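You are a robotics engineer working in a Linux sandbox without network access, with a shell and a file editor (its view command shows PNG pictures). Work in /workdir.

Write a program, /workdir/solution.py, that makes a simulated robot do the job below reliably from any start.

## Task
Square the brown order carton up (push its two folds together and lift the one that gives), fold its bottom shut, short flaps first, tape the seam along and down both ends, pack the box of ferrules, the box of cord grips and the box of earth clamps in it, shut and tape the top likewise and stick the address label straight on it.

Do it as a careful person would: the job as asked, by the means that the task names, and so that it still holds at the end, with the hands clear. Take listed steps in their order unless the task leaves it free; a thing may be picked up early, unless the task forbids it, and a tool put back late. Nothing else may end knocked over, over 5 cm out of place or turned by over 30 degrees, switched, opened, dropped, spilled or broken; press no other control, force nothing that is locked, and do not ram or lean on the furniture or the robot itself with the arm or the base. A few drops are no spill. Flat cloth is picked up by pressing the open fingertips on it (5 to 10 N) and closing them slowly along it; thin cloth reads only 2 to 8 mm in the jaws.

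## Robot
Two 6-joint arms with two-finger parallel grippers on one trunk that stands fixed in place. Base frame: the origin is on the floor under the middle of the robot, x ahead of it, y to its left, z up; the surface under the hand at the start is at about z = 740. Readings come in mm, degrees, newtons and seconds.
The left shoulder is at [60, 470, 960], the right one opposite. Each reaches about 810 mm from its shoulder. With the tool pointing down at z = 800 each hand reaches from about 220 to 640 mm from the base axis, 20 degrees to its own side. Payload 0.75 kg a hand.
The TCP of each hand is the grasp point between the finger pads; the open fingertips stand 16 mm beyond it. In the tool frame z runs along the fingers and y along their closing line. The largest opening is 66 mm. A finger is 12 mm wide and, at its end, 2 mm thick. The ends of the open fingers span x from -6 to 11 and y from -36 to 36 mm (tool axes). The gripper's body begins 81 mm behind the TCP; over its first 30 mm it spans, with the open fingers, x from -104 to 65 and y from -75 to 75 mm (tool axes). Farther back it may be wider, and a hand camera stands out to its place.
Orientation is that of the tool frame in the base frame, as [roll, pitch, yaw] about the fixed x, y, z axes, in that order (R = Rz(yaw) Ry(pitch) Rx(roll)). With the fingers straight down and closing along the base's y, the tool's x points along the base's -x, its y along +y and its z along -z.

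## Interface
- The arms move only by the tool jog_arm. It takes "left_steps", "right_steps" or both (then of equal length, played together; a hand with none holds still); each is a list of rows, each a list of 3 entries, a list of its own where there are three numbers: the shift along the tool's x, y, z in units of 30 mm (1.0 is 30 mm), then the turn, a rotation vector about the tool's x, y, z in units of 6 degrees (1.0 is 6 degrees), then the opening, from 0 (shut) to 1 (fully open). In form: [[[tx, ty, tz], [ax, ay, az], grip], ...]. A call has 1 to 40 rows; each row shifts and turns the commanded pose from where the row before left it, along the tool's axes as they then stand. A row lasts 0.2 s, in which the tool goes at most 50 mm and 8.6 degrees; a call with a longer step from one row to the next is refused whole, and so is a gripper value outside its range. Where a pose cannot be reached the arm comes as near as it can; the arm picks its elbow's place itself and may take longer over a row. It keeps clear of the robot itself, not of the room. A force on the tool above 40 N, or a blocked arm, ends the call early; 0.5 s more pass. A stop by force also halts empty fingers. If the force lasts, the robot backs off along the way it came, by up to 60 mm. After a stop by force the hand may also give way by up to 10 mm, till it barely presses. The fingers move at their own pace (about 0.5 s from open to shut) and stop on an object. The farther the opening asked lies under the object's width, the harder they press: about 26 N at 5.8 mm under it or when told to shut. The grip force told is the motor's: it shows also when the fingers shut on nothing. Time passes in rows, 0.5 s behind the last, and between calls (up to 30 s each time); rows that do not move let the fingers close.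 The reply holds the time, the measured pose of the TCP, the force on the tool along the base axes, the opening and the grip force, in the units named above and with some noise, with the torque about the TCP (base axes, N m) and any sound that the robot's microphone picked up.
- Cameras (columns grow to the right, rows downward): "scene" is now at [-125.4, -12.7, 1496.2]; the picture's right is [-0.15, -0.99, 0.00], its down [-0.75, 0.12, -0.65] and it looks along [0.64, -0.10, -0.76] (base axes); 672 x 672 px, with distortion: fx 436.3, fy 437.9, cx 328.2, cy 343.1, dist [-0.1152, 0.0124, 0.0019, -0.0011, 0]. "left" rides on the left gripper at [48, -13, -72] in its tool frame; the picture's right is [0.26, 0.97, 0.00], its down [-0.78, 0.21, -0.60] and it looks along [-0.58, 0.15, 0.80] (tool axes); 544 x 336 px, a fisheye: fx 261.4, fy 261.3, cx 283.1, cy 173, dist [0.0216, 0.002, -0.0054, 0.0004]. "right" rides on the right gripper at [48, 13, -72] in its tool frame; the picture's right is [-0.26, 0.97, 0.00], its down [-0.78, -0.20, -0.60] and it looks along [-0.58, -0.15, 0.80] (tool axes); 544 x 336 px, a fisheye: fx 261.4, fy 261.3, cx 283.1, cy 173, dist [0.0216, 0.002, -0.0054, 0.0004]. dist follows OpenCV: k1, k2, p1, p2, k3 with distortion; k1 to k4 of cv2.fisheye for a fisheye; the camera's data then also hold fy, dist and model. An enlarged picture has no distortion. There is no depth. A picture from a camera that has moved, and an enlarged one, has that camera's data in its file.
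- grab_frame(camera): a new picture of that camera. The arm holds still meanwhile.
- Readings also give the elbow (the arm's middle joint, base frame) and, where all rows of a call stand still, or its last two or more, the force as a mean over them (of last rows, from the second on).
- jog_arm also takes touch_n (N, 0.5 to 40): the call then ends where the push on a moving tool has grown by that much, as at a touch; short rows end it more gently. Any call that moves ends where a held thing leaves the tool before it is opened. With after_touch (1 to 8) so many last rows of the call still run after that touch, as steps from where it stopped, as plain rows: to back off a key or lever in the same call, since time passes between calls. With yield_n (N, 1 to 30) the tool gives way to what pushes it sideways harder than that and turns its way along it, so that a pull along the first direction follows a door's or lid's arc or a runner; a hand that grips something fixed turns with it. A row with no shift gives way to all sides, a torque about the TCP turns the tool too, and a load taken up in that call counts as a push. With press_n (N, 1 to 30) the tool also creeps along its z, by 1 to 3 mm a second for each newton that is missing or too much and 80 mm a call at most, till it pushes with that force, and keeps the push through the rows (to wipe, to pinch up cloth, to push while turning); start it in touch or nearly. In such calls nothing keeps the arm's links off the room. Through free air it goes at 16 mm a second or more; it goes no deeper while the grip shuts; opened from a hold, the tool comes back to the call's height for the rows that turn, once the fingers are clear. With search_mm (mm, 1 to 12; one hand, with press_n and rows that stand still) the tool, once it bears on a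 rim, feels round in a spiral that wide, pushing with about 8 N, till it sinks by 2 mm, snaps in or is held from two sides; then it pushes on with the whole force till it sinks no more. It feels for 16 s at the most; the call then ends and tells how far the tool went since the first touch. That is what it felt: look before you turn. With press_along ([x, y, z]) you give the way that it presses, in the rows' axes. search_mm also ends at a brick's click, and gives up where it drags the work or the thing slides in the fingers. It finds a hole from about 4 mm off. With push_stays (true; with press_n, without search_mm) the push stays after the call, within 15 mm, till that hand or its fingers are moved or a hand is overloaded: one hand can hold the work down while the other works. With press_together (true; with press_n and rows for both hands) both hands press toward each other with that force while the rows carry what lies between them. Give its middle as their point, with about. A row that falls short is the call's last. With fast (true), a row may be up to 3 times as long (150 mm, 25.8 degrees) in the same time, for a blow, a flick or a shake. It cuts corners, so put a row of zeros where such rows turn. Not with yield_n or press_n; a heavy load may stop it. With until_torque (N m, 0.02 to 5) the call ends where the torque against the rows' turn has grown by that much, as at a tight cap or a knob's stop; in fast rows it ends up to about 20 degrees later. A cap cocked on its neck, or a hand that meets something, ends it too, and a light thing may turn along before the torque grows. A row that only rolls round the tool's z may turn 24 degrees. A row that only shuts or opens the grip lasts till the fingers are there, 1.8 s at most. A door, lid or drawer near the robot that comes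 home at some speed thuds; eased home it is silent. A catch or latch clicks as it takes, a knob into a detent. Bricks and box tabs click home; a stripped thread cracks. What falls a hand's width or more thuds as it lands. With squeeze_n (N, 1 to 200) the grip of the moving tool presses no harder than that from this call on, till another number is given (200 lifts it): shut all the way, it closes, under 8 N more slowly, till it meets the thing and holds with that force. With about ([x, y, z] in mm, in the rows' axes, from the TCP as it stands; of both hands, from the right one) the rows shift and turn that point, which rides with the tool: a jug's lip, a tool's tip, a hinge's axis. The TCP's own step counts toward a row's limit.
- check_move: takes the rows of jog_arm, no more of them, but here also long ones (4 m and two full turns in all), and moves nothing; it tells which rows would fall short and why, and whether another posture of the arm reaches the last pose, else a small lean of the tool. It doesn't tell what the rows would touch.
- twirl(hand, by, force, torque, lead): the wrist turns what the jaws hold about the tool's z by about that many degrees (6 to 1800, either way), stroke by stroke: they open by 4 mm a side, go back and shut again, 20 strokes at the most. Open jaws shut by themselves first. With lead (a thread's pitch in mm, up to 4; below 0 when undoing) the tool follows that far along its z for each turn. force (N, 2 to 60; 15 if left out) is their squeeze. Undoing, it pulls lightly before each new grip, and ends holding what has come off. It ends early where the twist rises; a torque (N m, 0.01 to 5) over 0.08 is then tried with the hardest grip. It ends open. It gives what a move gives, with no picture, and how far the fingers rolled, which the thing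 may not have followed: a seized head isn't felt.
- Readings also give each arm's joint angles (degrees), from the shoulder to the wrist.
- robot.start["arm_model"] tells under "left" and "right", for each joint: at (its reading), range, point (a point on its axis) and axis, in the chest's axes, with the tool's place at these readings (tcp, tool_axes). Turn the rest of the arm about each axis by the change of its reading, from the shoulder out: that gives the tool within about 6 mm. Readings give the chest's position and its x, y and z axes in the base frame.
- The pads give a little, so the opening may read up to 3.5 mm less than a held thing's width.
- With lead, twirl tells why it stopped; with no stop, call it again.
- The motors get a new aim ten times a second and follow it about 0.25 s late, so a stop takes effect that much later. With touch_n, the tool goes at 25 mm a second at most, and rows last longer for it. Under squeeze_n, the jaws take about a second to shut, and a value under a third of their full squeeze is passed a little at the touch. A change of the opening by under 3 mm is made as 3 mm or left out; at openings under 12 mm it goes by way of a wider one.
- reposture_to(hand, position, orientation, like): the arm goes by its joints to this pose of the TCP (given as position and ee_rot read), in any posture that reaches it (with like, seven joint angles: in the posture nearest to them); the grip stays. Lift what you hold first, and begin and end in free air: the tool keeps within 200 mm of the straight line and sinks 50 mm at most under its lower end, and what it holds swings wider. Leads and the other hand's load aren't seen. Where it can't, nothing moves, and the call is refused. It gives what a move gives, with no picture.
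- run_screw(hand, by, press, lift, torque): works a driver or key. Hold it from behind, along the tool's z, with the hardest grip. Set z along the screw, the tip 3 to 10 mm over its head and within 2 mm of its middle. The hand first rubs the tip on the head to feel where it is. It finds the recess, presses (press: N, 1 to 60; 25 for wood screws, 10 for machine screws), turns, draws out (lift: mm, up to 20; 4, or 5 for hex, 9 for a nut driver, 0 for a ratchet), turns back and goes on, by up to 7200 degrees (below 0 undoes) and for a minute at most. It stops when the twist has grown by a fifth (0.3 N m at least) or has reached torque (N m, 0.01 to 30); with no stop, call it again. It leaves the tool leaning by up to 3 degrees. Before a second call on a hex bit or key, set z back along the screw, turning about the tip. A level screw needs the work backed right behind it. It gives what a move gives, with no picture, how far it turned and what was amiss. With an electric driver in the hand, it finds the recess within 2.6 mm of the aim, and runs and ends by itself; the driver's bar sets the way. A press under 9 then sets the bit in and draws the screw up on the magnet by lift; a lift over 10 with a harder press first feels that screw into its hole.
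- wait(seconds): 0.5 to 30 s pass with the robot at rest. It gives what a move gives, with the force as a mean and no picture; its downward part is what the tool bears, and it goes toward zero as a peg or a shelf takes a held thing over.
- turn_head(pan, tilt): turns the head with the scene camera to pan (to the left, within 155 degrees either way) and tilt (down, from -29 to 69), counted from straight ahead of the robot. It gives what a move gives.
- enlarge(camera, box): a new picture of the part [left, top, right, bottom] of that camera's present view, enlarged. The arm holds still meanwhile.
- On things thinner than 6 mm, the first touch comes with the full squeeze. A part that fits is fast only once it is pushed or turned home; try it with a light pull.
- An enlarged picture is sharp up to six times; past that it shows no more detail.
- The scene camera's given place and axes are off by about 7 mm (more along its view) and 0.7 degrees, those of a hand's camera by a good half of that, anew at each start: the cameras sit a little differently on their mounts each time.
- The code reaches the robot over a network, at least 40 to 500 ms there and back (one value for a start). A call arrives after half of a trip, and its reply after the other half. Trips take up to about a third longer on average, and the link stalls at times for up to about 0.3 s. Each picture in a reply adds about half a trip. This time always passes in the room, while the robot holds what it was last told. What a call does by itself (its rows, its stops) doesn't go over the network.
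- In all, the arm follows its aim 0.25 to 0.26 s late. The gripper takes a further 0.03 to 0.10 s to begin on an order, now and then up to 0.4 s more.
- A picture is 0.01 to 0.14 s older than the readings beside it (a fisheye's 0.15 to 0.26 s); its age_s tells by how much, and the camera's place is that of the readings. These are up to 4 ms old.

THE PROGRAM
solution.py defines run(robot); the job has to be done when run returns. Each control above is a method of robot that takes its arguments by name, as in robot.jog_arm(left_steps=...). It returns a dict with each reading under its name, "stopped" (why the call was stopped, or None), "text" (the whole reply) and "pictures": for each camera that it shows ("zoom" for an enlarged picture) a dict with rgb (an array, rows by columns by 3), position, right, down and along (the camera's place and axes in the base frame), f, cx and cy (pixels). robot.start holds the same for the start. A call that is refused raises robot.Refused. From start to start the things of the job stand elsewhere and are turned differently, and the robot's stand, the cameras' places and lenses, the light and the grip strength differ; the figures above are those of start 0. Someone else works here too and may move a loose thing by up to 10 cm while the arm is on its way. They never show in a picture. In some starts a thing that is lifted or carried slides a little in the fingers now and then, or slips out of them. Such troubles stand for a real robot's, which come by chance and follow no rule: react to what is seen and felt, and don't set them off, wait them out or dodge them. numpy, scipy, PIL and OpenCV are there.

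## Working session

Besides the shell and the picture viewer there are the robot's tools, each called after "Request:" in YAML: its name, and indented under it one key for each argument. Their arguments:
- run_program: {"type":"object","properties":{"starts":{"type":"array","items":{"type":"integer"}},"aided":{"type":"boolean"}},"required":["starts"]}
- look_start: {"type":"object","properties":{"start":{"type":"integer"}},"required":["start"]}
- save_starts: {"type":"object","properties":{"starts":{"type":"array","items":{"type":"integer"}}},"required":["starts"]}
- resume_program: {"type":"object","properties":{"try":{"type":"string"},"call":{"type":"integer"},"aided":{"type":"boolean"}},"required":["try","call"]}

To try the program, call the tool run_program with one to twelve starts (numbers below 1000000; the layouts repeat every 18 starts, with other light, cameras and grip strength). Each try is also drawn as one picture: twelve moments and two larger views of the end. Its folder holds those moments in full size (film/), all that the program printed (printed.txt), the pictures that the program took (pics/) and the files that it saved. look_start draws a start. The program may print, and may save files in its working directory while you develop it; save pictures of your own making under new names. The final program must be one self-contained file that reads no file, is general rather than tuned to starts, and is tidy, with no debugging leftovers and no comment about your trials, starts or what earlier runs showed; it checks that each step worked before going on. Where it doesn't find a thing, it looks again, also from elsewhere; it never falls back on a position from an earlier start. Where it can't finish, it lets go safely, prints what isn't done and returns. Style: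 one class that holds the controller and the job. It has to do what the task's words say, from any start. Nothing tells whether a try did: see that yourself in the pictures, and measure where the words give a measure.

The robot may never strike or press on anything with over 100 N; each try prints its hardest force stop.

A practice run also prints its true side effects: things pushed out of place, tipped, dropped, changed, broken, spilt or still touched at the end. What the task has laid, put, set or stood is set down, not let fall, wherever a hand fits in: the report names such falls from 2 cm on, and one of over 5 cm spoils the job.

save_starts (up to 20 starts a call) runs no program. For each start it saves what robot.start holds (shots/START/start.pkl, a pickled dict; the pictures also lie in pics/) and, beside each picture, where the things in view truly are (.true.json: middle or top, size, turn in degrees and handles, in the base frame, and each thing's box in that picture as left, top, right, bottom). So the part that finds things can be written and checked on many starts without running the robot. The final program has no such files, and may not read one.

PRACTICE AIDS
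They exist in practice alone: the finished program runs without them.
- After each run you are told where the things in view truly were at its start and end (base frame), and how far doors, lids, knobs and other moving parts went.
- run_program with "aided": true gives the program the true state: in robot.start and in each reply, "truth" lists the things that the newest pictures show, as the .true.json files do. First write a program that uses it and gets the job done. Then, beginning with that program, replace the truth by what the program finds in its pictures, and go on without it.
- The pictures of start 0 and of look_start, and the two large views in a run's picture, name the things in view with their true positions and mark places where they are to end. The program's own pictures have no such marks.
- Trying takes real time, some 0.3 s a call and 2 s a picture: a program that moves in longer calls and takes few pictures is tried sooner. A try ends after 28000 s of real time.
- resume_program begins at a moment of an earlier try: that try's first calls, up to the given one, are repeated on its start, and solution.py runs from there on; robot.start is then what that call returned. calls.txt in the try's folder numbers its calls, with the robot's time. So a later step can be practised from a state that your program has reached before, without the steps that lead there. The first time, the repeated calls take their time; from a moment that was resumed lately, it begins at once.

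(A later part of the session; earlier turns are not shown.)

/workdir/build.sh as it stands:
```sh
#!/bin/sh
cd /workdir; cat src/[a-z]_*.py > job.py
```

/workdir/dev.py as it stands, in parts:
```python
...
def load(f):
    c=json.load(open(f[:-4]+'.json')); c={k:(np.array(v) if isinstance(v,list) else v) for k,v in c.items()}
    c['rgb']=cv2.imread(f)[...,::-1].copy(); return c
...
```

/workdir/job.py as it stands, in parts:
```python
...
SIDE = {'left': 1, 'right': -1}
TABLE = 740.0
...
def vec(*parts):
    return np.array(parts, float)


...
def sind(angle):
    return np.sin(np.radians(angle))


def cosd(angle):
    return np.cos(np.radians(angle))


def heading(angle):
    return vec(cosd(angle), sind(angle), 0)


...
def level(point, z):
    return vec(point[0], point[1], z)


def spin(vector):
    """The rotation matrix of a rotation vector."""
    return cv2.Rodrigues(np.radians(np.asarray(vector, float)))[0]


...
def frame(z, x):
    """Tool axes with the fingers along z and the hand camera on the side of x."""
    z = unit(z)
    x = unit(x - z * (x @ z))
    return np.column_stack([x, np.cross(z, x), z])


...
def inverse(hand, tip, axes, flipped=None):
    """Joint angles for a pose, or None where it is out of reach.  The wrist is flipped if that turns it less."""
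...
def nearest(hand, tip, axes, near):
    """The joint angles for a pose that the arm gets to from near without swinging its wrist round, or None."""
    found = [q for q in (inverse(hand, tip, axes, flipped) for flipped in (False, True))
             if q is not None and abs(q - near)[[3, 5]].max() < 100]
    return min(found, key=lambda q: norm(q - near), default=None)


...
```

```bash
cd /workdir; ./lg 094_start24 "standing it bottom up done" 60 200; echo ======; ./lg 094_start26 "standing it bottom up done" 50 200
```

```text
== standing it bottom up done: call 114 t=252
 #115 legs [ 362.2 -152.5] yaw -14.2 ang 88 [0 0 0 0] q0.37 f0.69 | err [ 4.9 -2.4] -0.2 th 87.3 
 #116 wedge:1116 R [ 250.2 -119.2 1015.9] m[-1.3 0.1 -0. ] w0 F[-5 -6 -3]
 #117 legs [ 362.5 -153. ] yaw -14.5 ang 89 [0 0 0 0] q0.33 f0.66 | err [ 5.1 -2.9] -0.5 th 87.3 
 #118 wedge:1118 R [ 268.3 -122.6 974.1] m[-0.5 0.9 9.2] w0 F[-4 -4 11]
 #119 wedge:1123 R [ 302.3 -130.9 908.9] m[-1.4 1.7 5.9] w0 F[3 5 4]
 #120 wedge:1124 R [ 293.6 -131.1 1003. ] m[-0.4 -1. -1. ] w0 F[ 0 1 -3]
 #122 legs [ 370.2 -153.4] yaw -13.8 ang 88 [39 0 0 0] q0.42 f0.70 | err [ 4.7 -3. ] -0.8 th 87.3 rB57
 #123 crease:1094 R [ 329.4 -138.9 1005.9] m[-0.5 -0.6 -1.7] w66 F[-4 -7 -2]
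 #124 legs [ 369.5 -153.8] yaw -14.1 ang 87 [39 0 0 0] q0.41 f0.69 | err [ 3.9 -3.3] -1.1 th 87.3 rB57
 #125 crease:1094 R [ 330. -138.7 1007.6] m[ 0.2 -0.4 0. ] w66 F[-4 -7 -4]
 #126 crease:1095 R [ 287. -127.1 891.3] m[1.5 0.4 3.8] w66 F[1 0 6]
 ! #127 stopped in row 9 (right hand): the held thing left the tool
 #128 crease:1096 R [ 281.2 -127.5 891.5] m[ 1.1 -1.4 1.2] w16 F[0 0 0]
 #129 crease:1099 R [ 330.2 -139.8 1002. ] m[ 1. -1.3 -5.5] w66 F[-4 -7 -3]
 #132 legs [ 369.9 -151.5] yaw -11.1 ang 87 [102 0 0 0] q0.39 f0.70 | err [ 6. -3.5] -0.1 th 87.2 rB99
 #133 wedge:1116 R [ 483.3 -167. 1017.4] m[-0.9 1.8 1.4] w0 F[-8 -6 -4]
 #134 legs [ 370.2 -151.9] yaw -11.7 ang 87 [102 0 0 0] q0.35 f0.66 | err [ 6.3 -3.9] -0.7 th 87.2 rB99
 #135 wedge:1116 R [ 484.8 -169.2 1012.9] m[ 0.6 -0.3 -3.1] w0 F[3 2 3]
 #136 wedge:1116 R [ 483.6 -170.3 1013.7] m[-0.6 -1.5 -2.2] w0 F[ 3 3 -2]
 #137 wedge:1116 R [ 484.3 -168.7 1020.2] m[0.2 0.2 4.3] w0 F[ 2 3 -1]
 #138 wedge:1118 R [ 473.1 -168.6 977.4] m[ 5.7 -1.7 12.6] w0 F[8 6 6]
 #139 wedge:1123 R [ 439.3 -161.3 911.5] m[ 7.4 -1.8 8.5] w0 F[-4 -5 4]
 #140 wedge:1124 R [ 443.3 -162.3 1006.2] m[ 1.5 -0.7 2.2] w0 F[ 1 1 -4]
 #142 legs [ 361.8 -151.5] yaw -12.1 ang 90 [102 0 54 0] q0.32 f0.65 | err [ 4.5 -3.2] -1.1 th 88.3 lB53 rB86
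 #143 crease:1094 R [ 402.6 -154.6 1006.9] m[-2.1 1. -0.7] w66 F[-8 -7 -5]
 #144 legs [ 361.8 -150.9] yaw -11.8 ang 88 [102 0 54 0] q0.31 f0.62 | err [ 4.5 -2.6] -0.8 th 88.3 lB53 rB86
 #145 crease:1094 R [ 405.1 -155.6 1007.5] m[ 0.5 -0. -0.1] w66 F[-4 -5 -2]
 #146 crease:1095 R [ 452.5 -165.4 891.6] m[ 3.7 -1.6 4.1] w66 F[0 0 5]
 #147 crease:1096 R [ 455.2 -166.2 890.5] m[ 0.9 -1.2 0.3] w16 F[-2 0 -1]
 #148 crease:1099 R [ 406.9 -155.2 1007.8] m[ 2.2 -0.5 0.3] w66 F[10 8 2]
 #150 legs [ 361.4 -152.1] yaw -10.7 ang 88 [102 0 85 0] q0.37 f0.67 | err [ 5. -2.6] -0.7 th 88.2 lB85 rB86
 #151 crease:1094 R [ 403.9 -153. 1007.4] m[-0.5 2.2 -0.2] w66 F[-8 -7 -4]
 #152 legs [ 361.4 -152.1] yaw -10.4 ang 89 [102 0 85 0] q0.35 f0.65 | err [ 5. -2.6] -0.4 th 88.2 lB85 rB86
 #153 crease:1094 R [ 404.9 -156.3 1007.4] m[ 0.5 -1.2 -0.1] w66 F[8 7 2]
 #154 crease:1095 R [ 450.4 -165.8 890.1] m[ 1.7 -2.6 2.6] w66 F[0 0 4]
 #155 crease:1096 R [ 452.7 -166.2 891.5] m[-0.5 -2.2 1.2] w14 F[ 4 2 -2]
 #156 crease:1099 R [ 405.1 -157.1 1006.6] m[ 0.7 -2.2 -0.9] w65 F[10 8 2]
 #158 legs [ 359.8 -154.1] yaw -9.1 ang 88 [102 0 90 0] q0.35 f0.67 | err [ 6.5 -3.4] -0.1 th 87.9 lB89 rB86
 #159 wedge:1116 R [ 347.6 -65.2 1021.3] m[-0.9 0.5 1.3] w0 F[-5 -6 -3]
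 #160 legs [ 359.8 -155. ] yaw -9.7 ang 88 [102 0 90 0] q0.34 f0.68 | err [ 6.5 -4.3] -0.7 th 87.9 lB89 rB86
 #161 wedge:1118 R [346.4 -79.1 981.4] m[-0.2 4.5 12.5] w0 F[6 8 8]
 ! #162 stopped in row 14 (right hand): the force on the tool passed its limit at 43 N (the readings are from after the stop)
 #162 wedge:1123 R [345.5 -91.3 971.4] m[0. 0. 0.] w0 F[-1 -1 5]
FAILED #162 a hand was stopped [('fold_flaps', 1172), ('fold_over', 1130), ('wedge', 1123), ('move', 406)]
 #162 L [ 297. 471.6 1056.1] err [-4. 1.6 0.7] [ 0.3 0.2 -0.1] w 65.7 0.0 q [ 0 -23 110 0 92 0]
 #162 R [345.5 -91.3 971.4] err [0. 0. 0.] [0. 0. 0.] w 0.0 0.1 q [ 43 4 109 36 38 30]
 #166 legs [ 357.8 -162.8] yaw -8.4 ang 88 [102 0 90 0] q0.26 f0.65 | err [ 6.1 -2.8] -0.4 th 88.1 fB18 lB89 rB86
 #167 crease:1094 R [ 316.6 -152.3 1006.6] m[ 0.5 -0.7 -0.9] w66 F[-3 -6 -2]
 #168 legs [ 357.8 -162.4] yaw -8.6 ang 87 [102 0 90 0] q0.20 f0.57 | err [ 6.1 -2.4] -0.6 th 88.1 fB18 lB89 rB86
 #169 legs [ 356.9 -162.8] yaw -8.4 ang 90 [102 0 90 0] q0.25 f0.65 | err [ 5.2 -2.8] -0.4 th 88.1 fB18 lB89 rB86
 #170 crease:1095 R [ 270.3 -144.4 888. ] m[-0.4 0.6 0.5] w66 F[0 1 4]
 #171 crease:1096 R [ 265.7 -145.3 889.3] m[ 0.5 -1.1 -0.9] w16 F[ 1 3 -4]
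 #172 crease:1099 R [ 315.1 -151.8 1007.4] m[-0.1 -0.3 -0.2] w66 F[-4 -6 -3]
 #174 legs [ 357.2 -159.8] yaw -6.1 ang 88 [92 0 90 0] q0.32 f0.66 | err [ 6.8 -2.5] -0.1 th 87.5 fB18 lB88 rB88
 #175 crease:1094 R [ 398.9 -159.4 1007.9] m[-1.5 -0.1 0.4] w66 F[-8 -7 -2]
 #176 legs [ 357.2 -159.8] yaw -6.1 ang 86 [92 0 90 0] q0.29 f0.61 | err [ 6.8 -2.5] -0.1 th 87.5 fB18 lB88 rB88
 #177 crease:1095 R [ 446.3 -165.6 889.1] m[ 1.2 -1.5 1.6] w66 F[2 0 4]
 #178 crease:1096 R [ 450.2 -165.9 890.1] m[-0.5 -1.1 -0.1] w16 F[4 3 0]
 #179 crease:1099 R [ 401.7 -160.1 1007.7] m[ 1.4 -0.7 0.1] w66 F[9 8 2]
======
== standing it bottom up done: call 115 t=246
 #116 legs [ 368.1 -146.2] yaw -14.4 ang 88 [0 0 0 0] q0.42 f0.77 | err [ 3.3 -4.1] -0.4 th 87.7 
 #117 wedge:1116 R [ 255.6 -113.8 1016.7] m[-1.9 -1.1 0.8] w0 F[-4 -6 -2]
 #118 legs [ 368.1 -146.2] yaw -14.3 ang 88 [0 0 0 0] q0.41 f0.76 | err [ 3.3 -4.1] -0.3 th 87.7 
 #119 wedge:1116 R [ 256.1 -112.6 1015.3] m[-1.4 0.1 -0.6] w0 F[-5 -6 -3]
 #120 wedge:1118 R [ 276. -114.7 974.4] m[1.7 2.4 9.6] w0 F[-4 -4 12]
 #121 wedge:1123 R [ 308.4 -121.6 908.2] m[-0.9 4.5 5.2] w0 F[4 7 5]
 #122 wedge:1124 R [ 301. -124.3 1004.9] m[ 1.4 -0.7 0.9] w0 F[-2 -2 -4]
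 #124 legs [ 376.5 -147.4] yaw -13.6 ang 89 [40 0 0 0] q0.48 f0.84 | err [ 3.4 -4.6] -0.6 th 88.6 rB56
 #125 crease:1094 R [ 334.3 -132.7 1006.9] m[-1.8 -0.3 -0.7] w66 F[-4 -5 -1]
 #126 legs [ 376.1 -147. ] yaw -13.6 ang 89 [40 0 0 0] q0.47 f0.80 | err [ 3. -4.2] -0.6 th 88.6 rB56
 #127 crease:1094 R [ 335.4 -132. 1007.5] m[-0.7 0.5 -0. ] w66 F[-5 -6 -4]
 #128 crease:1095 R [ 292.9 -121.3 889.9] m[1. 0.2 2.4] w66 F[0 1 6]
 #129 crease:1096 R [ 288.4 -122.1 888.8] m[ 2. -1.9 -1.4] w16 F[ 3 5 -2]
 #130 crease:1099 R [ 336.1 -133.5 1006.9] m[ 0.5 -1.4 -0.7] w66 F[-5 -6 -4]
 #132 legs [ 380. -146.6] yaw -11.6 ang 88 [88 0 0 0] q0.45 f0.81 | err [ 4.1 -4.4] -0.6 th 88.0 rB84
 #133 wedge:1116 R [ 492. -163.6 1015.8] m[-2.1 1.4 -0.1] w0 F[-8 -6 -3]
 #134 legs [ 380. -147.] yaw -11.4 ang 88 [88 0 0 0] q0.47 f0.80 | err [ 4.1 -4.8] -0.4 th 88.0 rB84
 #135 wedge:1116 R [ 495.6 -167.4 1015.9] m[ 1.4 -2.4 0. ] w0 F[-6 -4 -2]
 #136 wedge:1116 R [ 495. -166.7 1015.9] m[ 0.9 -1.7 0. ] w0 F[-6 -6 -4]
 #137 wedge:1116 R [ 493.6 -165.6 1014.7] m[-0.6 -0.6 -1.2] w0 F[-8 -8 -4]
 #138 wedge:1118 R [ 481.5 -161.9 975.2] m[ 4.3 -0.4 10.3] w0 F[8 7 6]
 #139 wedge:1123 R [ 447.8 -154.5 909.9] m[ 6. -0.1 6.9] w0 F[ 0 -1 7]
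 #140 wedge:1124 R [ 452.1 -156.5 1003.2] m[ 0.6 -0.1 -0.8] w0 F[ 2 2 -4]
 #142 legs [ 369.6 -145.9] yaw -11.6 ang 90 [88 0 56 0] q0.45 f0.78 | err [ 1.4 -4.4] -0.6 th 89.1 lB55 rB83
 #143 crease:1094 R [ 409.2 -151. 1005.5] m[-3.3 -1.4 -2.1] w66 F[-8 -6 -3]
 #144 legs [ 370.4 -146.4] yaw -11.9 ang 90 [88 0 56 0] q0.47 f0.76 | err [ 2.2 -4.9] -0.9 th 89.1 lB55 rB83
 #145 crease:1094 R [ 412.6 -148.7 1008. ] m[-0. 0.9 0.5] w66 F[-9 -8 -4]
 #146 crease:1095 R [ 461.4 -159.8 892. ] m[ 4.1 -0.2 4.4] w66 F[2 1 6]
 ! #147 stopped in row 10 (right hand): the held thing left the tool
 #147 crease:1096 R [ 465.2 -160.7 892.4] m[ 2.3 -0. 2.2] w16 F[2 1 1]
 #148 crease:1099 R [ 415.3 -150.1 1004.4] m[ 1.9 0.2 -3.1] w66 F[10 8 3]
 #151 legs [ 373. -147.9] yaw -10.8 ang 89 [88 0 88 0] q0.51 f0.80 | err [ 3.3 -4.3] -0.8 th 88.5 lB86 rB83
 #152 wedge:1116 R [ 361.7 -58.6 1019.1] m[-2.7 0.6 -0.9] w0 F[-5 -6 -3]
 #153 legs [ 373. -147.5] yaw -10.8 ang 89 [88 0 88 0] q0.49 f0.83 | err [ 3.3 -3.9] -0.8 th 88.5 lB86 rB83
 #154 wedge:1116 R [ 364.5 -59.6 1019.4] m[ 0.1 -0.4 -0.5] w0 F[-6 -7 -4]
 #155 wedge:1118 R [363.4 -70.6 981.4] m[ 2.2 5.3 12.6] w0 F[6 6 7]
 #156 wedge:1123 R [ 357.9 -104.1 923.9] m[3.1 5.3 7.9] w0 F[-3 -3 5]
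 #157 wedge:1124 R [ 357. -101.2 1008.4] m[0.7 0.4 0.4] w0 F[ 0 2 -4]
 #159 legs [ 368. -157.5] yaw -9.2 ang 88 [88 46 88 0] q0.54 f0.83 | err [ 3.8 -2. ] 0.8 th 88.1 fB44 lB88 rB84
 #163 legs [ 365.6 -164.5] yaw -9.2 ang 88 [88 90 88 0] q0.44 f0.80 | err [ 2.5 -2. ] 0.8 th 88.0 fB90 lB90 rB90
 #164 wedge:1116 R [ 327. -245.3 1020.2] m[-0.3 -0.4 0.3] w0 F[-4 -5 -3]
 #165 legs [ 364.9 -164.2] yaw -9.1 ang 89 [88 90 88 0] q0.43 f0.77 | err [ 1.8 -1.8] 0.9 th 88.0 fB90 lB90 rB90
 #166 wedge:1118 R [ 330.5 -227.6 977.7] m[1.1 0. 8.8] w0 F[-5 -5 13]
 #167 wedge:1123 R [ 339.2 -200.2 926.6] m[ 4.3 -6.3 10.6] w0 F[-1 -4 14]
 #168 wedge:1124 R [ 334.4 -202. 1006.8] m[ 0.8 -0.2 -1.2] w0 F[-5 -5 -3]
 #170 legs [ 369.5 -140. ] yaw -9.6 ang 88 [88 90 88 28] q0.46 f0.83 | err [ 1. -1.5] 0.4 z863 tilt 89 th 88.3 bB27 fB90 fT17 lB90 rB90
 #171 wedge:1116 R [ 334.2 -195.4 1008.7] m[-0.3 1.8 0.1] w0 F[-5 -7 -3]
 #172 legs [ 368.4 -139.6] yaw -9.1 ang 86 [88 90 88 28] q0.41 f0.73 | err [-0.1 -1.1] 0.9 z863 tilt 89 th 88.3 bB27 fB90 fT17 lB90 rB90
 #173 wedge:1116 R [ 334.7 -196.3 1007.9] m[ 0.3 0.9 -0.7] w0 F[7 9 2]
```

```bash
cd /workdir; cat v/dry.py | head -80; cat v/dryall.sh; cat lg
```

```text
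import sys; sys.path.insert(0,'/workdir')
from job import *
import pickle, traceback, copy, time
np.set_printoptions(precision=0,suppress=True,linewidth=200)
LAY=pickle.load(open('/workdir/v/layouts.pkl','rb'))
LAY[4]['near']=300; LAY[15]['carton'].update(centre=vec(510,-223,0),yaw=-10)
import os; V=os.environ.get('V')
class R:
    class Refused(Exception): pass
    start={h+'_joint angles':np.insert(PARK,2,0) for h in SIDE}
    def wait(s,seconds): return s.start
class Dry(Packer):
    def __init__(s,n):
        super().__init__(R()); L=copy.deepcopy(LAY[n]); s.L=L; s.adrift=set()
        for k in('gun','tray','label','near','far','carton'): setattr(s,k,L[k])
        del s.obstacles['unknown']; s.obstacles.update(L['obstacles'])
        if not any('leaflet' in k for k in s.obstacles) or n==17:
            s.far=max(s.carton['centre'][0]+190,600)
            for back in (0,30,60,90): s.obstacles[f'leaflet {back}']=(vec(s.far+back+60,s.tray['centre'][1]-200,800+2.3*back),0,60,212)
        s.mark_obstacles(); s.note_carton(s.carton); s.overview={'position':vec(-125,-12,1496)}; s.rows=0; s.low={}; s.w={}
        if len(L['boxes'])<3: L['boxes']={k:dict(centre=level(s.tray['centre']+e*92*heading(s.tray['yaw']),744+BOXES[k][2]),yaw=s.tray['yaw']+90) for k,e in zip(BOXES,(-1,0,1))}
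        for k in BOXES: s.note_box(k,L['boxes'][k])
    def joints(s,h): return s.goal[h][0] if hasattr(s,'goal') else PARK
    def width(s,h): return s.w.get(h,22)
    def play(s,paths,**o):
        s.rows+=max(map(len,paths.values()))+3
        for h,p in paths.items():
            last=s.goal[h][0]
            for q,w,f in p:
                tip,ax,J,_=arm_chain(h,q); P=np.vstack([hand_hull(h,round(w)),s.carried[h]])@ax.T+tip
                for name,(top,yaw,a,b) in s.obstacles.items():
                    if name=='carton' or name==getattr(s,'taking',0): continue
                    l=(P-top)@spin(Z*yaw); g=np.c_[abs(l[:,:2])-(a,b),l[:,2]]; d=(np.linalg.norm(np.maximum(g,0),axis=1)+np.minimum(g.max(1),0)).min()
                    if d<6 and not(name=='tray' and (d>3 or s.holding[h])):
                        k=h[0]+':'+name[:4]; s.low[k]=min(s.low.get(k,99),round(d))
                        if V and d<1: i=(np.linalg.norm(np.maximum(g,0),axis=1)+np.minimum(g.max(1),0)).argmin(); print('        hit',k,round(d),(P[i]-tip)@ax,P[i])
                if abs(q-last).max()>26: s.low[h[0]+':jump']=max(s.low.get(h[0]+':jump',0),round(abs(q-last).max()))
                if q[2]<20: s.low[h[0]+':q3']=round(min(s.low.get(h[0]+':q3',99),q[2]))
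                last=q
            s.goal[h]=p[-1]
            if V: print('   ',traceback.extract_stack()[-3].name,traceback.extract_stack()[-3].lineno,h[0],len(p),forward(h,last)[0],last)
        return True
    def settle(s,*h,**k): pass
    def anchor(s,h): pass
    def feel(s,h,p,w): s.move(**{h:p}); return 0
    def look(s,*a): pass
    def locate(s,*states,loose=None,reach=0,swing=0,**e): return s.note_carton({**s.carton,**e,**(states[0] if states else {})})
    def see_gun(s): s.w['right']=22; return s.gun
    def see_label(s):
        if norm(s.goal['left'][0]-PARK)>1:
            e=s.overview['position']; P=s.body('left',*s.goal['left'][:2]); P=on_height(e,P-e,815); L=(P-s.label['centre'])@spin(Z*s.label['yaw'])
            s.low['hide']=round(np.max(abs(L[:,:2])-(50,32),axis=1).min())
        return s.label
    def take_label(s,spot): r=super().take_label(spot); s.low['turn']=r; s.low['tilt']=round(np.degrees(np.arcsin(-s.holding['left'][2][2,2]))); s.got=1; return r
    def see_over_lid(s,up): return hasattr(s,'got') and dict(centre=s.lid()[0]+33*s.lid()[2],yaw=s.carton['yaw'])
    def see_hold(s):
        s.show_gun()
    def see_tape(s,r): s.n=getattr(s,'n',0)+1; return s.n%3!=1
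    def see_flap(s,f,a,b): s.park('right'); s.note_carton(s.carton); return s.carton['flaps'][f]
    def see_box(s,n): s.w={h:BOXES[n][1] for h in SIDE}; return s.note_box(n,s.boxes.get(n) or s.L['boxes'][n])
    def put_in(s,h,n): s.low['by']=h[0]; super().put_in(h,n)
    def turning_site(s): t=time.time(); r=super().turning_site(); s.low['site']=(*[int(x) for x in r[0][:2]],r[1],round(time.time()-t,1)); return r
    def take_box(s,h,n,*a): s.taking=n; super().take_box(h,n,*a)
    def hand_over(s,n): t=time.time(); super().hand_over(n); s.low['over']=(*[int(x) for x in s.boxes[n]['centre']],round(s.boxes[n]['yaw']),round(time.time()-t,1))
if __name__=='__main__':
  for n in map(int,sys.argv[1:]) if sys.argv[1:] else range(18):
    d=Dry(n); out=[]; t=time.time()
    for i,(name,f) in enumerate(d.steps()[1:]):
        d.low={}; V=os.environ.get('V')==str(i+1)
        try: f()
        except RuntimeError as e:
            tb=[x for x in traceback.extract_tb(e.__traceback__) if x.name not in('move','travel','route','<module>','approach','roll','park')]
            out.append(f'[{i+1} FAIL {tb[-1].name}:{tb[-1].lineno} {e}]')
            if i+1<4: break
            for h in SIDE: d.goal[h]=(PARK,66,np.zeros(3)); d.empty(h)
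            d.mark_obstacles()
            if i+1 in(4,12): d.carton['flaps']=[90]*4
            if i+1 in(5,13): d.carton['yaw']=-10
            if i+1==7: d.carton.update(lie='upright',flaps=[0]*4,centre=vec(385,d.tray_edge()-192,0))
        skip={**dict.fromkeys((4,6,12,14),('r:roll','r:hand')),15:('l:feed',)}.get(i+1,())
cd /workdir; ./build.sh; cd v; (python3 dry.py 0 1 2 3 4 5 6 7 8 > d1.txt 2>&1 & python3 dry.py 9 10 11 12 13 14 15 16 17 > d2.txt 2>&1; wait); cat d1.txt d2.txt | sed 's/hand cannot reach/!/g; s/the //g' | cut -c1-330
#!/bin/sh
# lg RUN_START from-pattern [n]
awk -v p="$2" '$0~p{f=1} f' runs/$1/log.txt | sed 's/  */ /g; s/ z866 tilt 90//; s/ z79[78] tilt 90//' | cut -c1-${4:-170} | head -${3:-30}
```

```bash
cd /workdir; cat > v/corner.py <<'E'
import sys; sys.path.insert(0,'/workdir')
from job import *
np.set_printoptions(precision=0, suppress=True, linewidth=200)
def hinge(carton, flap):
    inward = heading(carton['yaw'] - 90 * flap)
    height = {'legs': 179, 'upright': 110.5}[carton['lie']] + 4 * (flap % 2)
    return level(carton['centre'] - (70 if flap % 2 else 100) * inward, TABLE + height), inward
def pose(carton,hand,fold,gap,slant,side,r=48):
    h,inward=hinge(carton,1 if hand=='left' else 3)
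    u,z=r*sind(fold)-3.5*cosd(fold), r*cosd(fold)+3.5*sind(fold)
    t=np.degrees(np.arcsin((u+3.5)/66))
    across=sind(t)*inward+cosd(t)*Z
    f=spin(SIDE[hand]*slant*across)@(cosd(t)*inward-sind(t)*Z)
    return h+u*inward+z*Z-33*across-gap*inward, frame(f,side*np.cross(across,f))
for hand in SIDE:
  for side in (1,-1):
    for slant in (0,15,30):
      print(hand,side,slant)
      for lie,c,yaw in (('legs',(360,-150),-10),('legs',(392,-250),-10),('upright',(360,-150),-10),('upright',(400,-250),-15)):
        k=dict(lie=lie,centre=vec(*c,0),yaw=yaw)
        print('   ',[inverse(hand,*pose(k,hand,f,g,slant,side)) for f,g in ((10,40),(45,0),(85,0))])
E
python3 v/corner.py | sed 's/array(//g; s/)//g; s/\.//g'
```

```text
left 1 0
    [[ 40,  39,  91, 105,  62, 139], None, [  53,   45,   56,   34,   55, -151]]
    [[ 46,  55,  58,  98,  54, 157], None, None]
    [[ 40,  48,  90, 108,  64, 130], [ 49,  45,  76,  74,  44, 168], [  53,   49,   61,   39,   48, -158]]
    [None, None, None]
left 1 15
    [[ 45,  33, 103, -54, -52, -57], [ 53,  32,  86,  77,  25, 170], [  58,   37,   72,   23,   34, -142]]
    [[ 50,  47,  74, -61, -40, -43], [  57,   54,   44,   44,   33, -152], None]
    [[ 45,  43, 102, -49, -57, -66], [ 53,  39,  88,  96,  25, 148], [  58,   42,   75,   31,   26, -151]]
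    [[ 48,  60,  63, 114,  47, 139], [  54,   65,   36,   53,   36, -164], None]
left 1 30
    [[ 52,  30, 110, -25, -46, -78], [ 60,  30,  93, -47,  -7, -64], [  63,   34,   80,  -13,   18, -105]]
    [[ 56,  44,  82, -26, -32, -72], [  62,   49,   56,   16,   12, -125], [  65,   63,   25,   -8,   44, -111]]
    [[ 52,  40, 108, -22, -54, -82], [ 60,  37,  95, -21, -15, -90], [ 63,  40,  83, -25,  10, -93]]
    [[ 53,  55,  74, -37, -38, -66], [  59,   58,   54,   58,   12, -170], None]
left -1 0
    [[ 40,  39,  90, 104,  62, -41], [48, 39, 72, 65, 47, -0], [53, 45, 55, 34, 56, 29]]
    [[ 46,  56,  56,  97,  54, -22], None, None]
    [[ 40,  48,  89, 108,  64, -49], [ 48,  46,  74,  74,  44, -12], [53, 50, 59, 38, 49, 22]]
    [None, None, None]
left -1 15
    [[ 45,  33, 102, -55, -52, 123], [ 53,  32,  85,  76,  26, -10], [57, 37, 71, 23, 34, 38]]
    [[ 50,  48,  73, -61, -40, 138], [56, 55, 43, 43, 33, 29], None]
    [[ 45,  43, 101, -50, -57, 115], [ 53,  39,  87,  95,  25, -31], [57, 43, 74, 31, 26, 29]]
    [[ 47,  61,  61, 113,  47, -40], [54, 66, 34, 52, 37, 17], None]
left -1 30
    [[ 52,  30, 110, -26, -46, 103], [ 59,  30,  93, -51,  -8, 120], [ 63,  34,  80, -12,  19,  73]]
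    [[ 56,  44,  81, -27, -32, 108], [62, 49, 56, 17, 13, 54], [64, 64, 23, -7, 45, 68]]
    [[ 52,  40, 108, -23, -54,  98], [ 59,  37,  94, -23, -15,  92], [ 63,  40,  83, -23,  10,  85]]
    [[ 52,  55,  74, -38, -38, 115], [59, 58, 53, 57, 13, 11], None]
right 1 0
    [[  0,  13, 143,  96,  79, -66], [ 18,   1, 135,  83,  49, -35], [ 27,   1, 127,  53,  39,  -2]]
    [[-20,  18, 133,  78,  88, -61], [ -3,   4, 131,  70,  64, -38], [  7,   1, 126,  50,  52, -15]]
    [[  0,  29, 142,  99,  81, -81], [ 18,  13, 137,  97,  49, -55], [ 27,  11, 131,  70,  33, -23]]
    [[-20,  30, 136,  84,  84, -76], [ -2,  14, 136,  83,  57, -54], [  8,  10, 132,  64,  40, -29]]
right 1 15
    [[  5,   8, 154, -63, -74, 104], [ 26,  -6, 144, 108,  33, -51], [ 35,  -5, 135,  55,  18,   2]]
    [[-20,  12, 145,  92,  82, -69], [ -0,  -4, 142,  86,  50, -48], [ 12,  -7, 137,  61,  33, -21]]
    [[  5,  28, 152, -60, -83,  88], [ 26,   9, 147, -51, -41, 103], [ 35,   7, 139, 110,  15, -55]]
    [[-19,  28, 147, 100,  82, -88], [  2,   9, 147, 109,  48, -72], [ 14,   5, 142,  94,  24, -53]]
right 1 30
    [[ 18,   5, 162, -33, -73,  93], [ 39,  -8, 150, -15, -25,  83], None]
    [[-17,   7, 156, 111,  77, -78], [  8, -10, 152, -64, -37, 112], [ 20, -12, 146,  96,  13, -49]]
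    [[ 18,  30, 160, -31, -92,  81], [ 39,   9, 152,  -9, -44,  76], [ 46,   7, 144,  19, -20,  47]]
    [[-13,  30, 157, -58, -87,  81], [ 12,   8, 156, -35, -48,  83], [ 24,   4, 150, -17, -22,  69]]
right -1 0
    [[  0,  12, 144,  97,  79, 114], [ 18,   0, 136,  84,  49, 145], None]
    [[-20,  17, 134,  78,  88, 118], [ -3,   3, 132,  70,  64, 142], [  7,   1, 127,  51,  52, 165]]
    [[  0,  29, 143,  99,  81,  98], [ 18,  13, 138,  97,  49, 125], [ 27,  11, 131,  71,  32, 157]]
    [[-20,  30, 137,  84,  84, 103], [ -2,  13, 137,  83,  56, 125], [  8,  10, 133,  65,  40, 151]]
right -1 15
    [[  6,   7, 155, -62, -74, -76], [ 27,  -6, 144, 109,  32, 128], None]
    [[-20,  12, 146,  92,  82, 111], [  0,  -5, 143,  87,  50, 132], [ 12,  -7, 138,  61,  32, 159]]
    [[  6,  28, 153, -59, -83, -93], [ 27,   9, 147, -50, -41, -78], [ 36,   7, 140, 112,  15, 123]]
    [[-19,  28, 148, 101,  82,  92], [  3,   9, 148, 109,  48, 107], [ 14,   5, 143,  96,  24, 126]]
right -1 30
    [[ 19,   5, 163, -32, -73, -87], [ 40,  -8, 150, -13, -25, -98], [  47,   -6,  141, -109,    7,   -6]]
    [[-16,   7, 157, 112,  77, 101], [  9, -11, 152, -63, -37, -69], [ 21, -12, 147,  99,  12, 128]]
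    [[ 19,  30, 160, -30, -93, -99], [  40,    9,  152,   -8,  -45, -105], [  47,    8,  144,   20,  -21, -134]]
    [[ -13,   30,  158,  -57,  -88, -100], [ 13,   8, 156, -33, -49, -97], [  25,    4,  150,  -15,  -23, -112]]
```

```bash
cd /workdir; cat > v/corner2.py <<'E'
exec(open('/workdir/v/corner.py').read().split('for hand in SIDE')[0])
import pickle
LAY=pickle.load(open('/workdir/v/layouts.pkl','rb')); LAY[4]['near']=300
for n in range(18):
    L=LAY[n]; t=L['tray']; e=t['centre'][1]-146*abs(sind(t['yaw']))-71*abs(cosd(t['yaw']))
    print(n,(round(max(360,L['near']+92)),round(min(-150,e-104)),round(min(-150,e-124)-14)),end=' ')
print()
for lie,c,yaw in (('legs',(360,-165),-10),('legs',(365,-205),-10),('legs',(365,-245),-10),('legs',(397,-200),-10),('upright',(360,-150),-10),('upright',(370,-220),-10),('upright',(400,-190),-10)):
    k=dict(lie=lie,centre=vec(*c,0),yaw=yaw); print(lie,c)
    for along in (0,-40):
      for r in (40,46):
        out=[]
        for slant in (0,8,16,24):
            q=None; top=0; low=99; lo5=99
            for f,g in [(10,40),(10,20),*[(f,0) for f in range(10,91,5)]]:
                p,R=pose(k,'left',f,g,slant,-1,r); p=p+along*heading(yaw)
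                q=inverse('left',p,R,False) if q is None else nearest('left',p,R,q)
                if q is None or q[2]<20: break
                top=f; lo5=min(lo5,abs(q[4]))
            out.append((slant,top,round(lo5)))
        print('   ',along,r,out)
E
python3 v/corner2.py
```

```text
0 (360, -159, -193) 1 (360, -150, -164) 2 (360, -150, -164) 3 (360, -150, -164) 4 (392, -160, -194) 5 (360, -150, -164) 6 (360, -150, -164) 7 (360, -150, -164) 8 (360, -150, -164) 9 (360, -150, -164) 10 (360, -150, -168) 11 (360, -150, -164) 12 (360, -150, -164) 13 (360, -201, -235) 14 (360, -150, -164) 15 (360, -150, -164) 16 (360, -160, -194) 17 (360, -150, -164) 
legs (360, -165)
    0 40 [(0, 90, 46), (8, 90, 35), (16, 90, 23), (24, 90, 12)]
    0 46 [(0, 90, 47), (8, 90, 35), (16, 90, 24), (24, 90, 12)]
    -40 40 [(0, 90, 42), (8, 90, 31), (16, 90, 19), (24, 90, 7)]
    -40 46 [(0, 90, 42), (8, 90, 31), (16, 90, 20), (24, 90, 8)]
legs (365, -205)
    0 40 [(0, 90, 46), (8, 90, 35), (16, 90, 24), (24, 90, 12)]
    0 46 [(0, 90, 47), (8, 90, 35), (16, 90, 24), (24, 90, 12)]
    -40 40 [(0, 90, 42), (8, 90, 31), (16, 90, 19), (24, 90, 8)]
    -40 46 [(0, 90, 42), (8, 90, 31), (16, 90, 20), (24, 90, 8)]
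legs (365, -245)
    0 40 [(0, 60, 46), (8, 90, 35), (16, 90, 23), (24, 90, 12)]
    0 46 [(0, 50, 46), (8, 65, 35), (16, 90, 23), (24, 90, 12)]
    -40 40 [(0, 90, 42), (8, 90, 30), (16, 90, 19), (24, 90, 8)]
    -40 46 [(0, 75, 42), (8, 90, 31), (16, 90, 19), (24, 90, 8)]
legs (397, -200)
    0 40 [(0, 90, 50), (8, 90, 39), (16, 90, 27), (24, 90, 16)]
    0 46 [(0, 65, 50), (8, 90, 39), (16, 90, 27), (24, 90, 16)]
    -40 40 [(0, 90, 46), (8, 90, 34), (16, 90, 23), (24, 90, 11)]
    -40 46 [(0, 90, 46), (8, 90, 35), (16, 90, 23), (24, 90, 12)]
upright (360, -150)
    0 40 [(0, 90, 43), (8, 90, 31), (16, 90, 19), (24, 90, 9)]
    0 46 [(0, 90, 43), (8, 90, 32), (16, 90, 20), (24, 90, 9)]
    -40 40 [(0, 90, 38), (8, 90, 26), (16, 90, 16), (24, 90, 7)]
    -40 46 [(0, 90, 39), (8, 90, 27), (16, 90, 16), (24, 90, 5)]
upright (370, -220)
    0 40 [(0, 90, 45), (8, 90, 33), (16, 90, 21), (24, 90, 10)]
    0 46 [(0, 70, 45), (8, 90, 33), (16, 90, 22), (24, 90, 10)]
    -40 40 [(0, 90, 40), (8, 90, 28), (16, 90, 17), (24, 90, 6)]
    -40 46 [(0, 90, 40), (8, 90, 29), (16, 90, 18), (24, 90, 6)]
upright (400, -190)
    0 40 [(0, 90, 48), (8, 90, 36), (16, 90, 25), (24, 90, 13)]
    0 46 [(0, 80, 48), (8, 90, 37), (16, 90, 25), (24, 90, 13)]
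    -40 40 [(0, 90, 43), (8, 90, 32), (16, 90, 20), (24, 90, 8)]
    -40 46 [(0, 90, 44), (8, 90, 32), (16, 90, 21), (24, 90, 9)]
```

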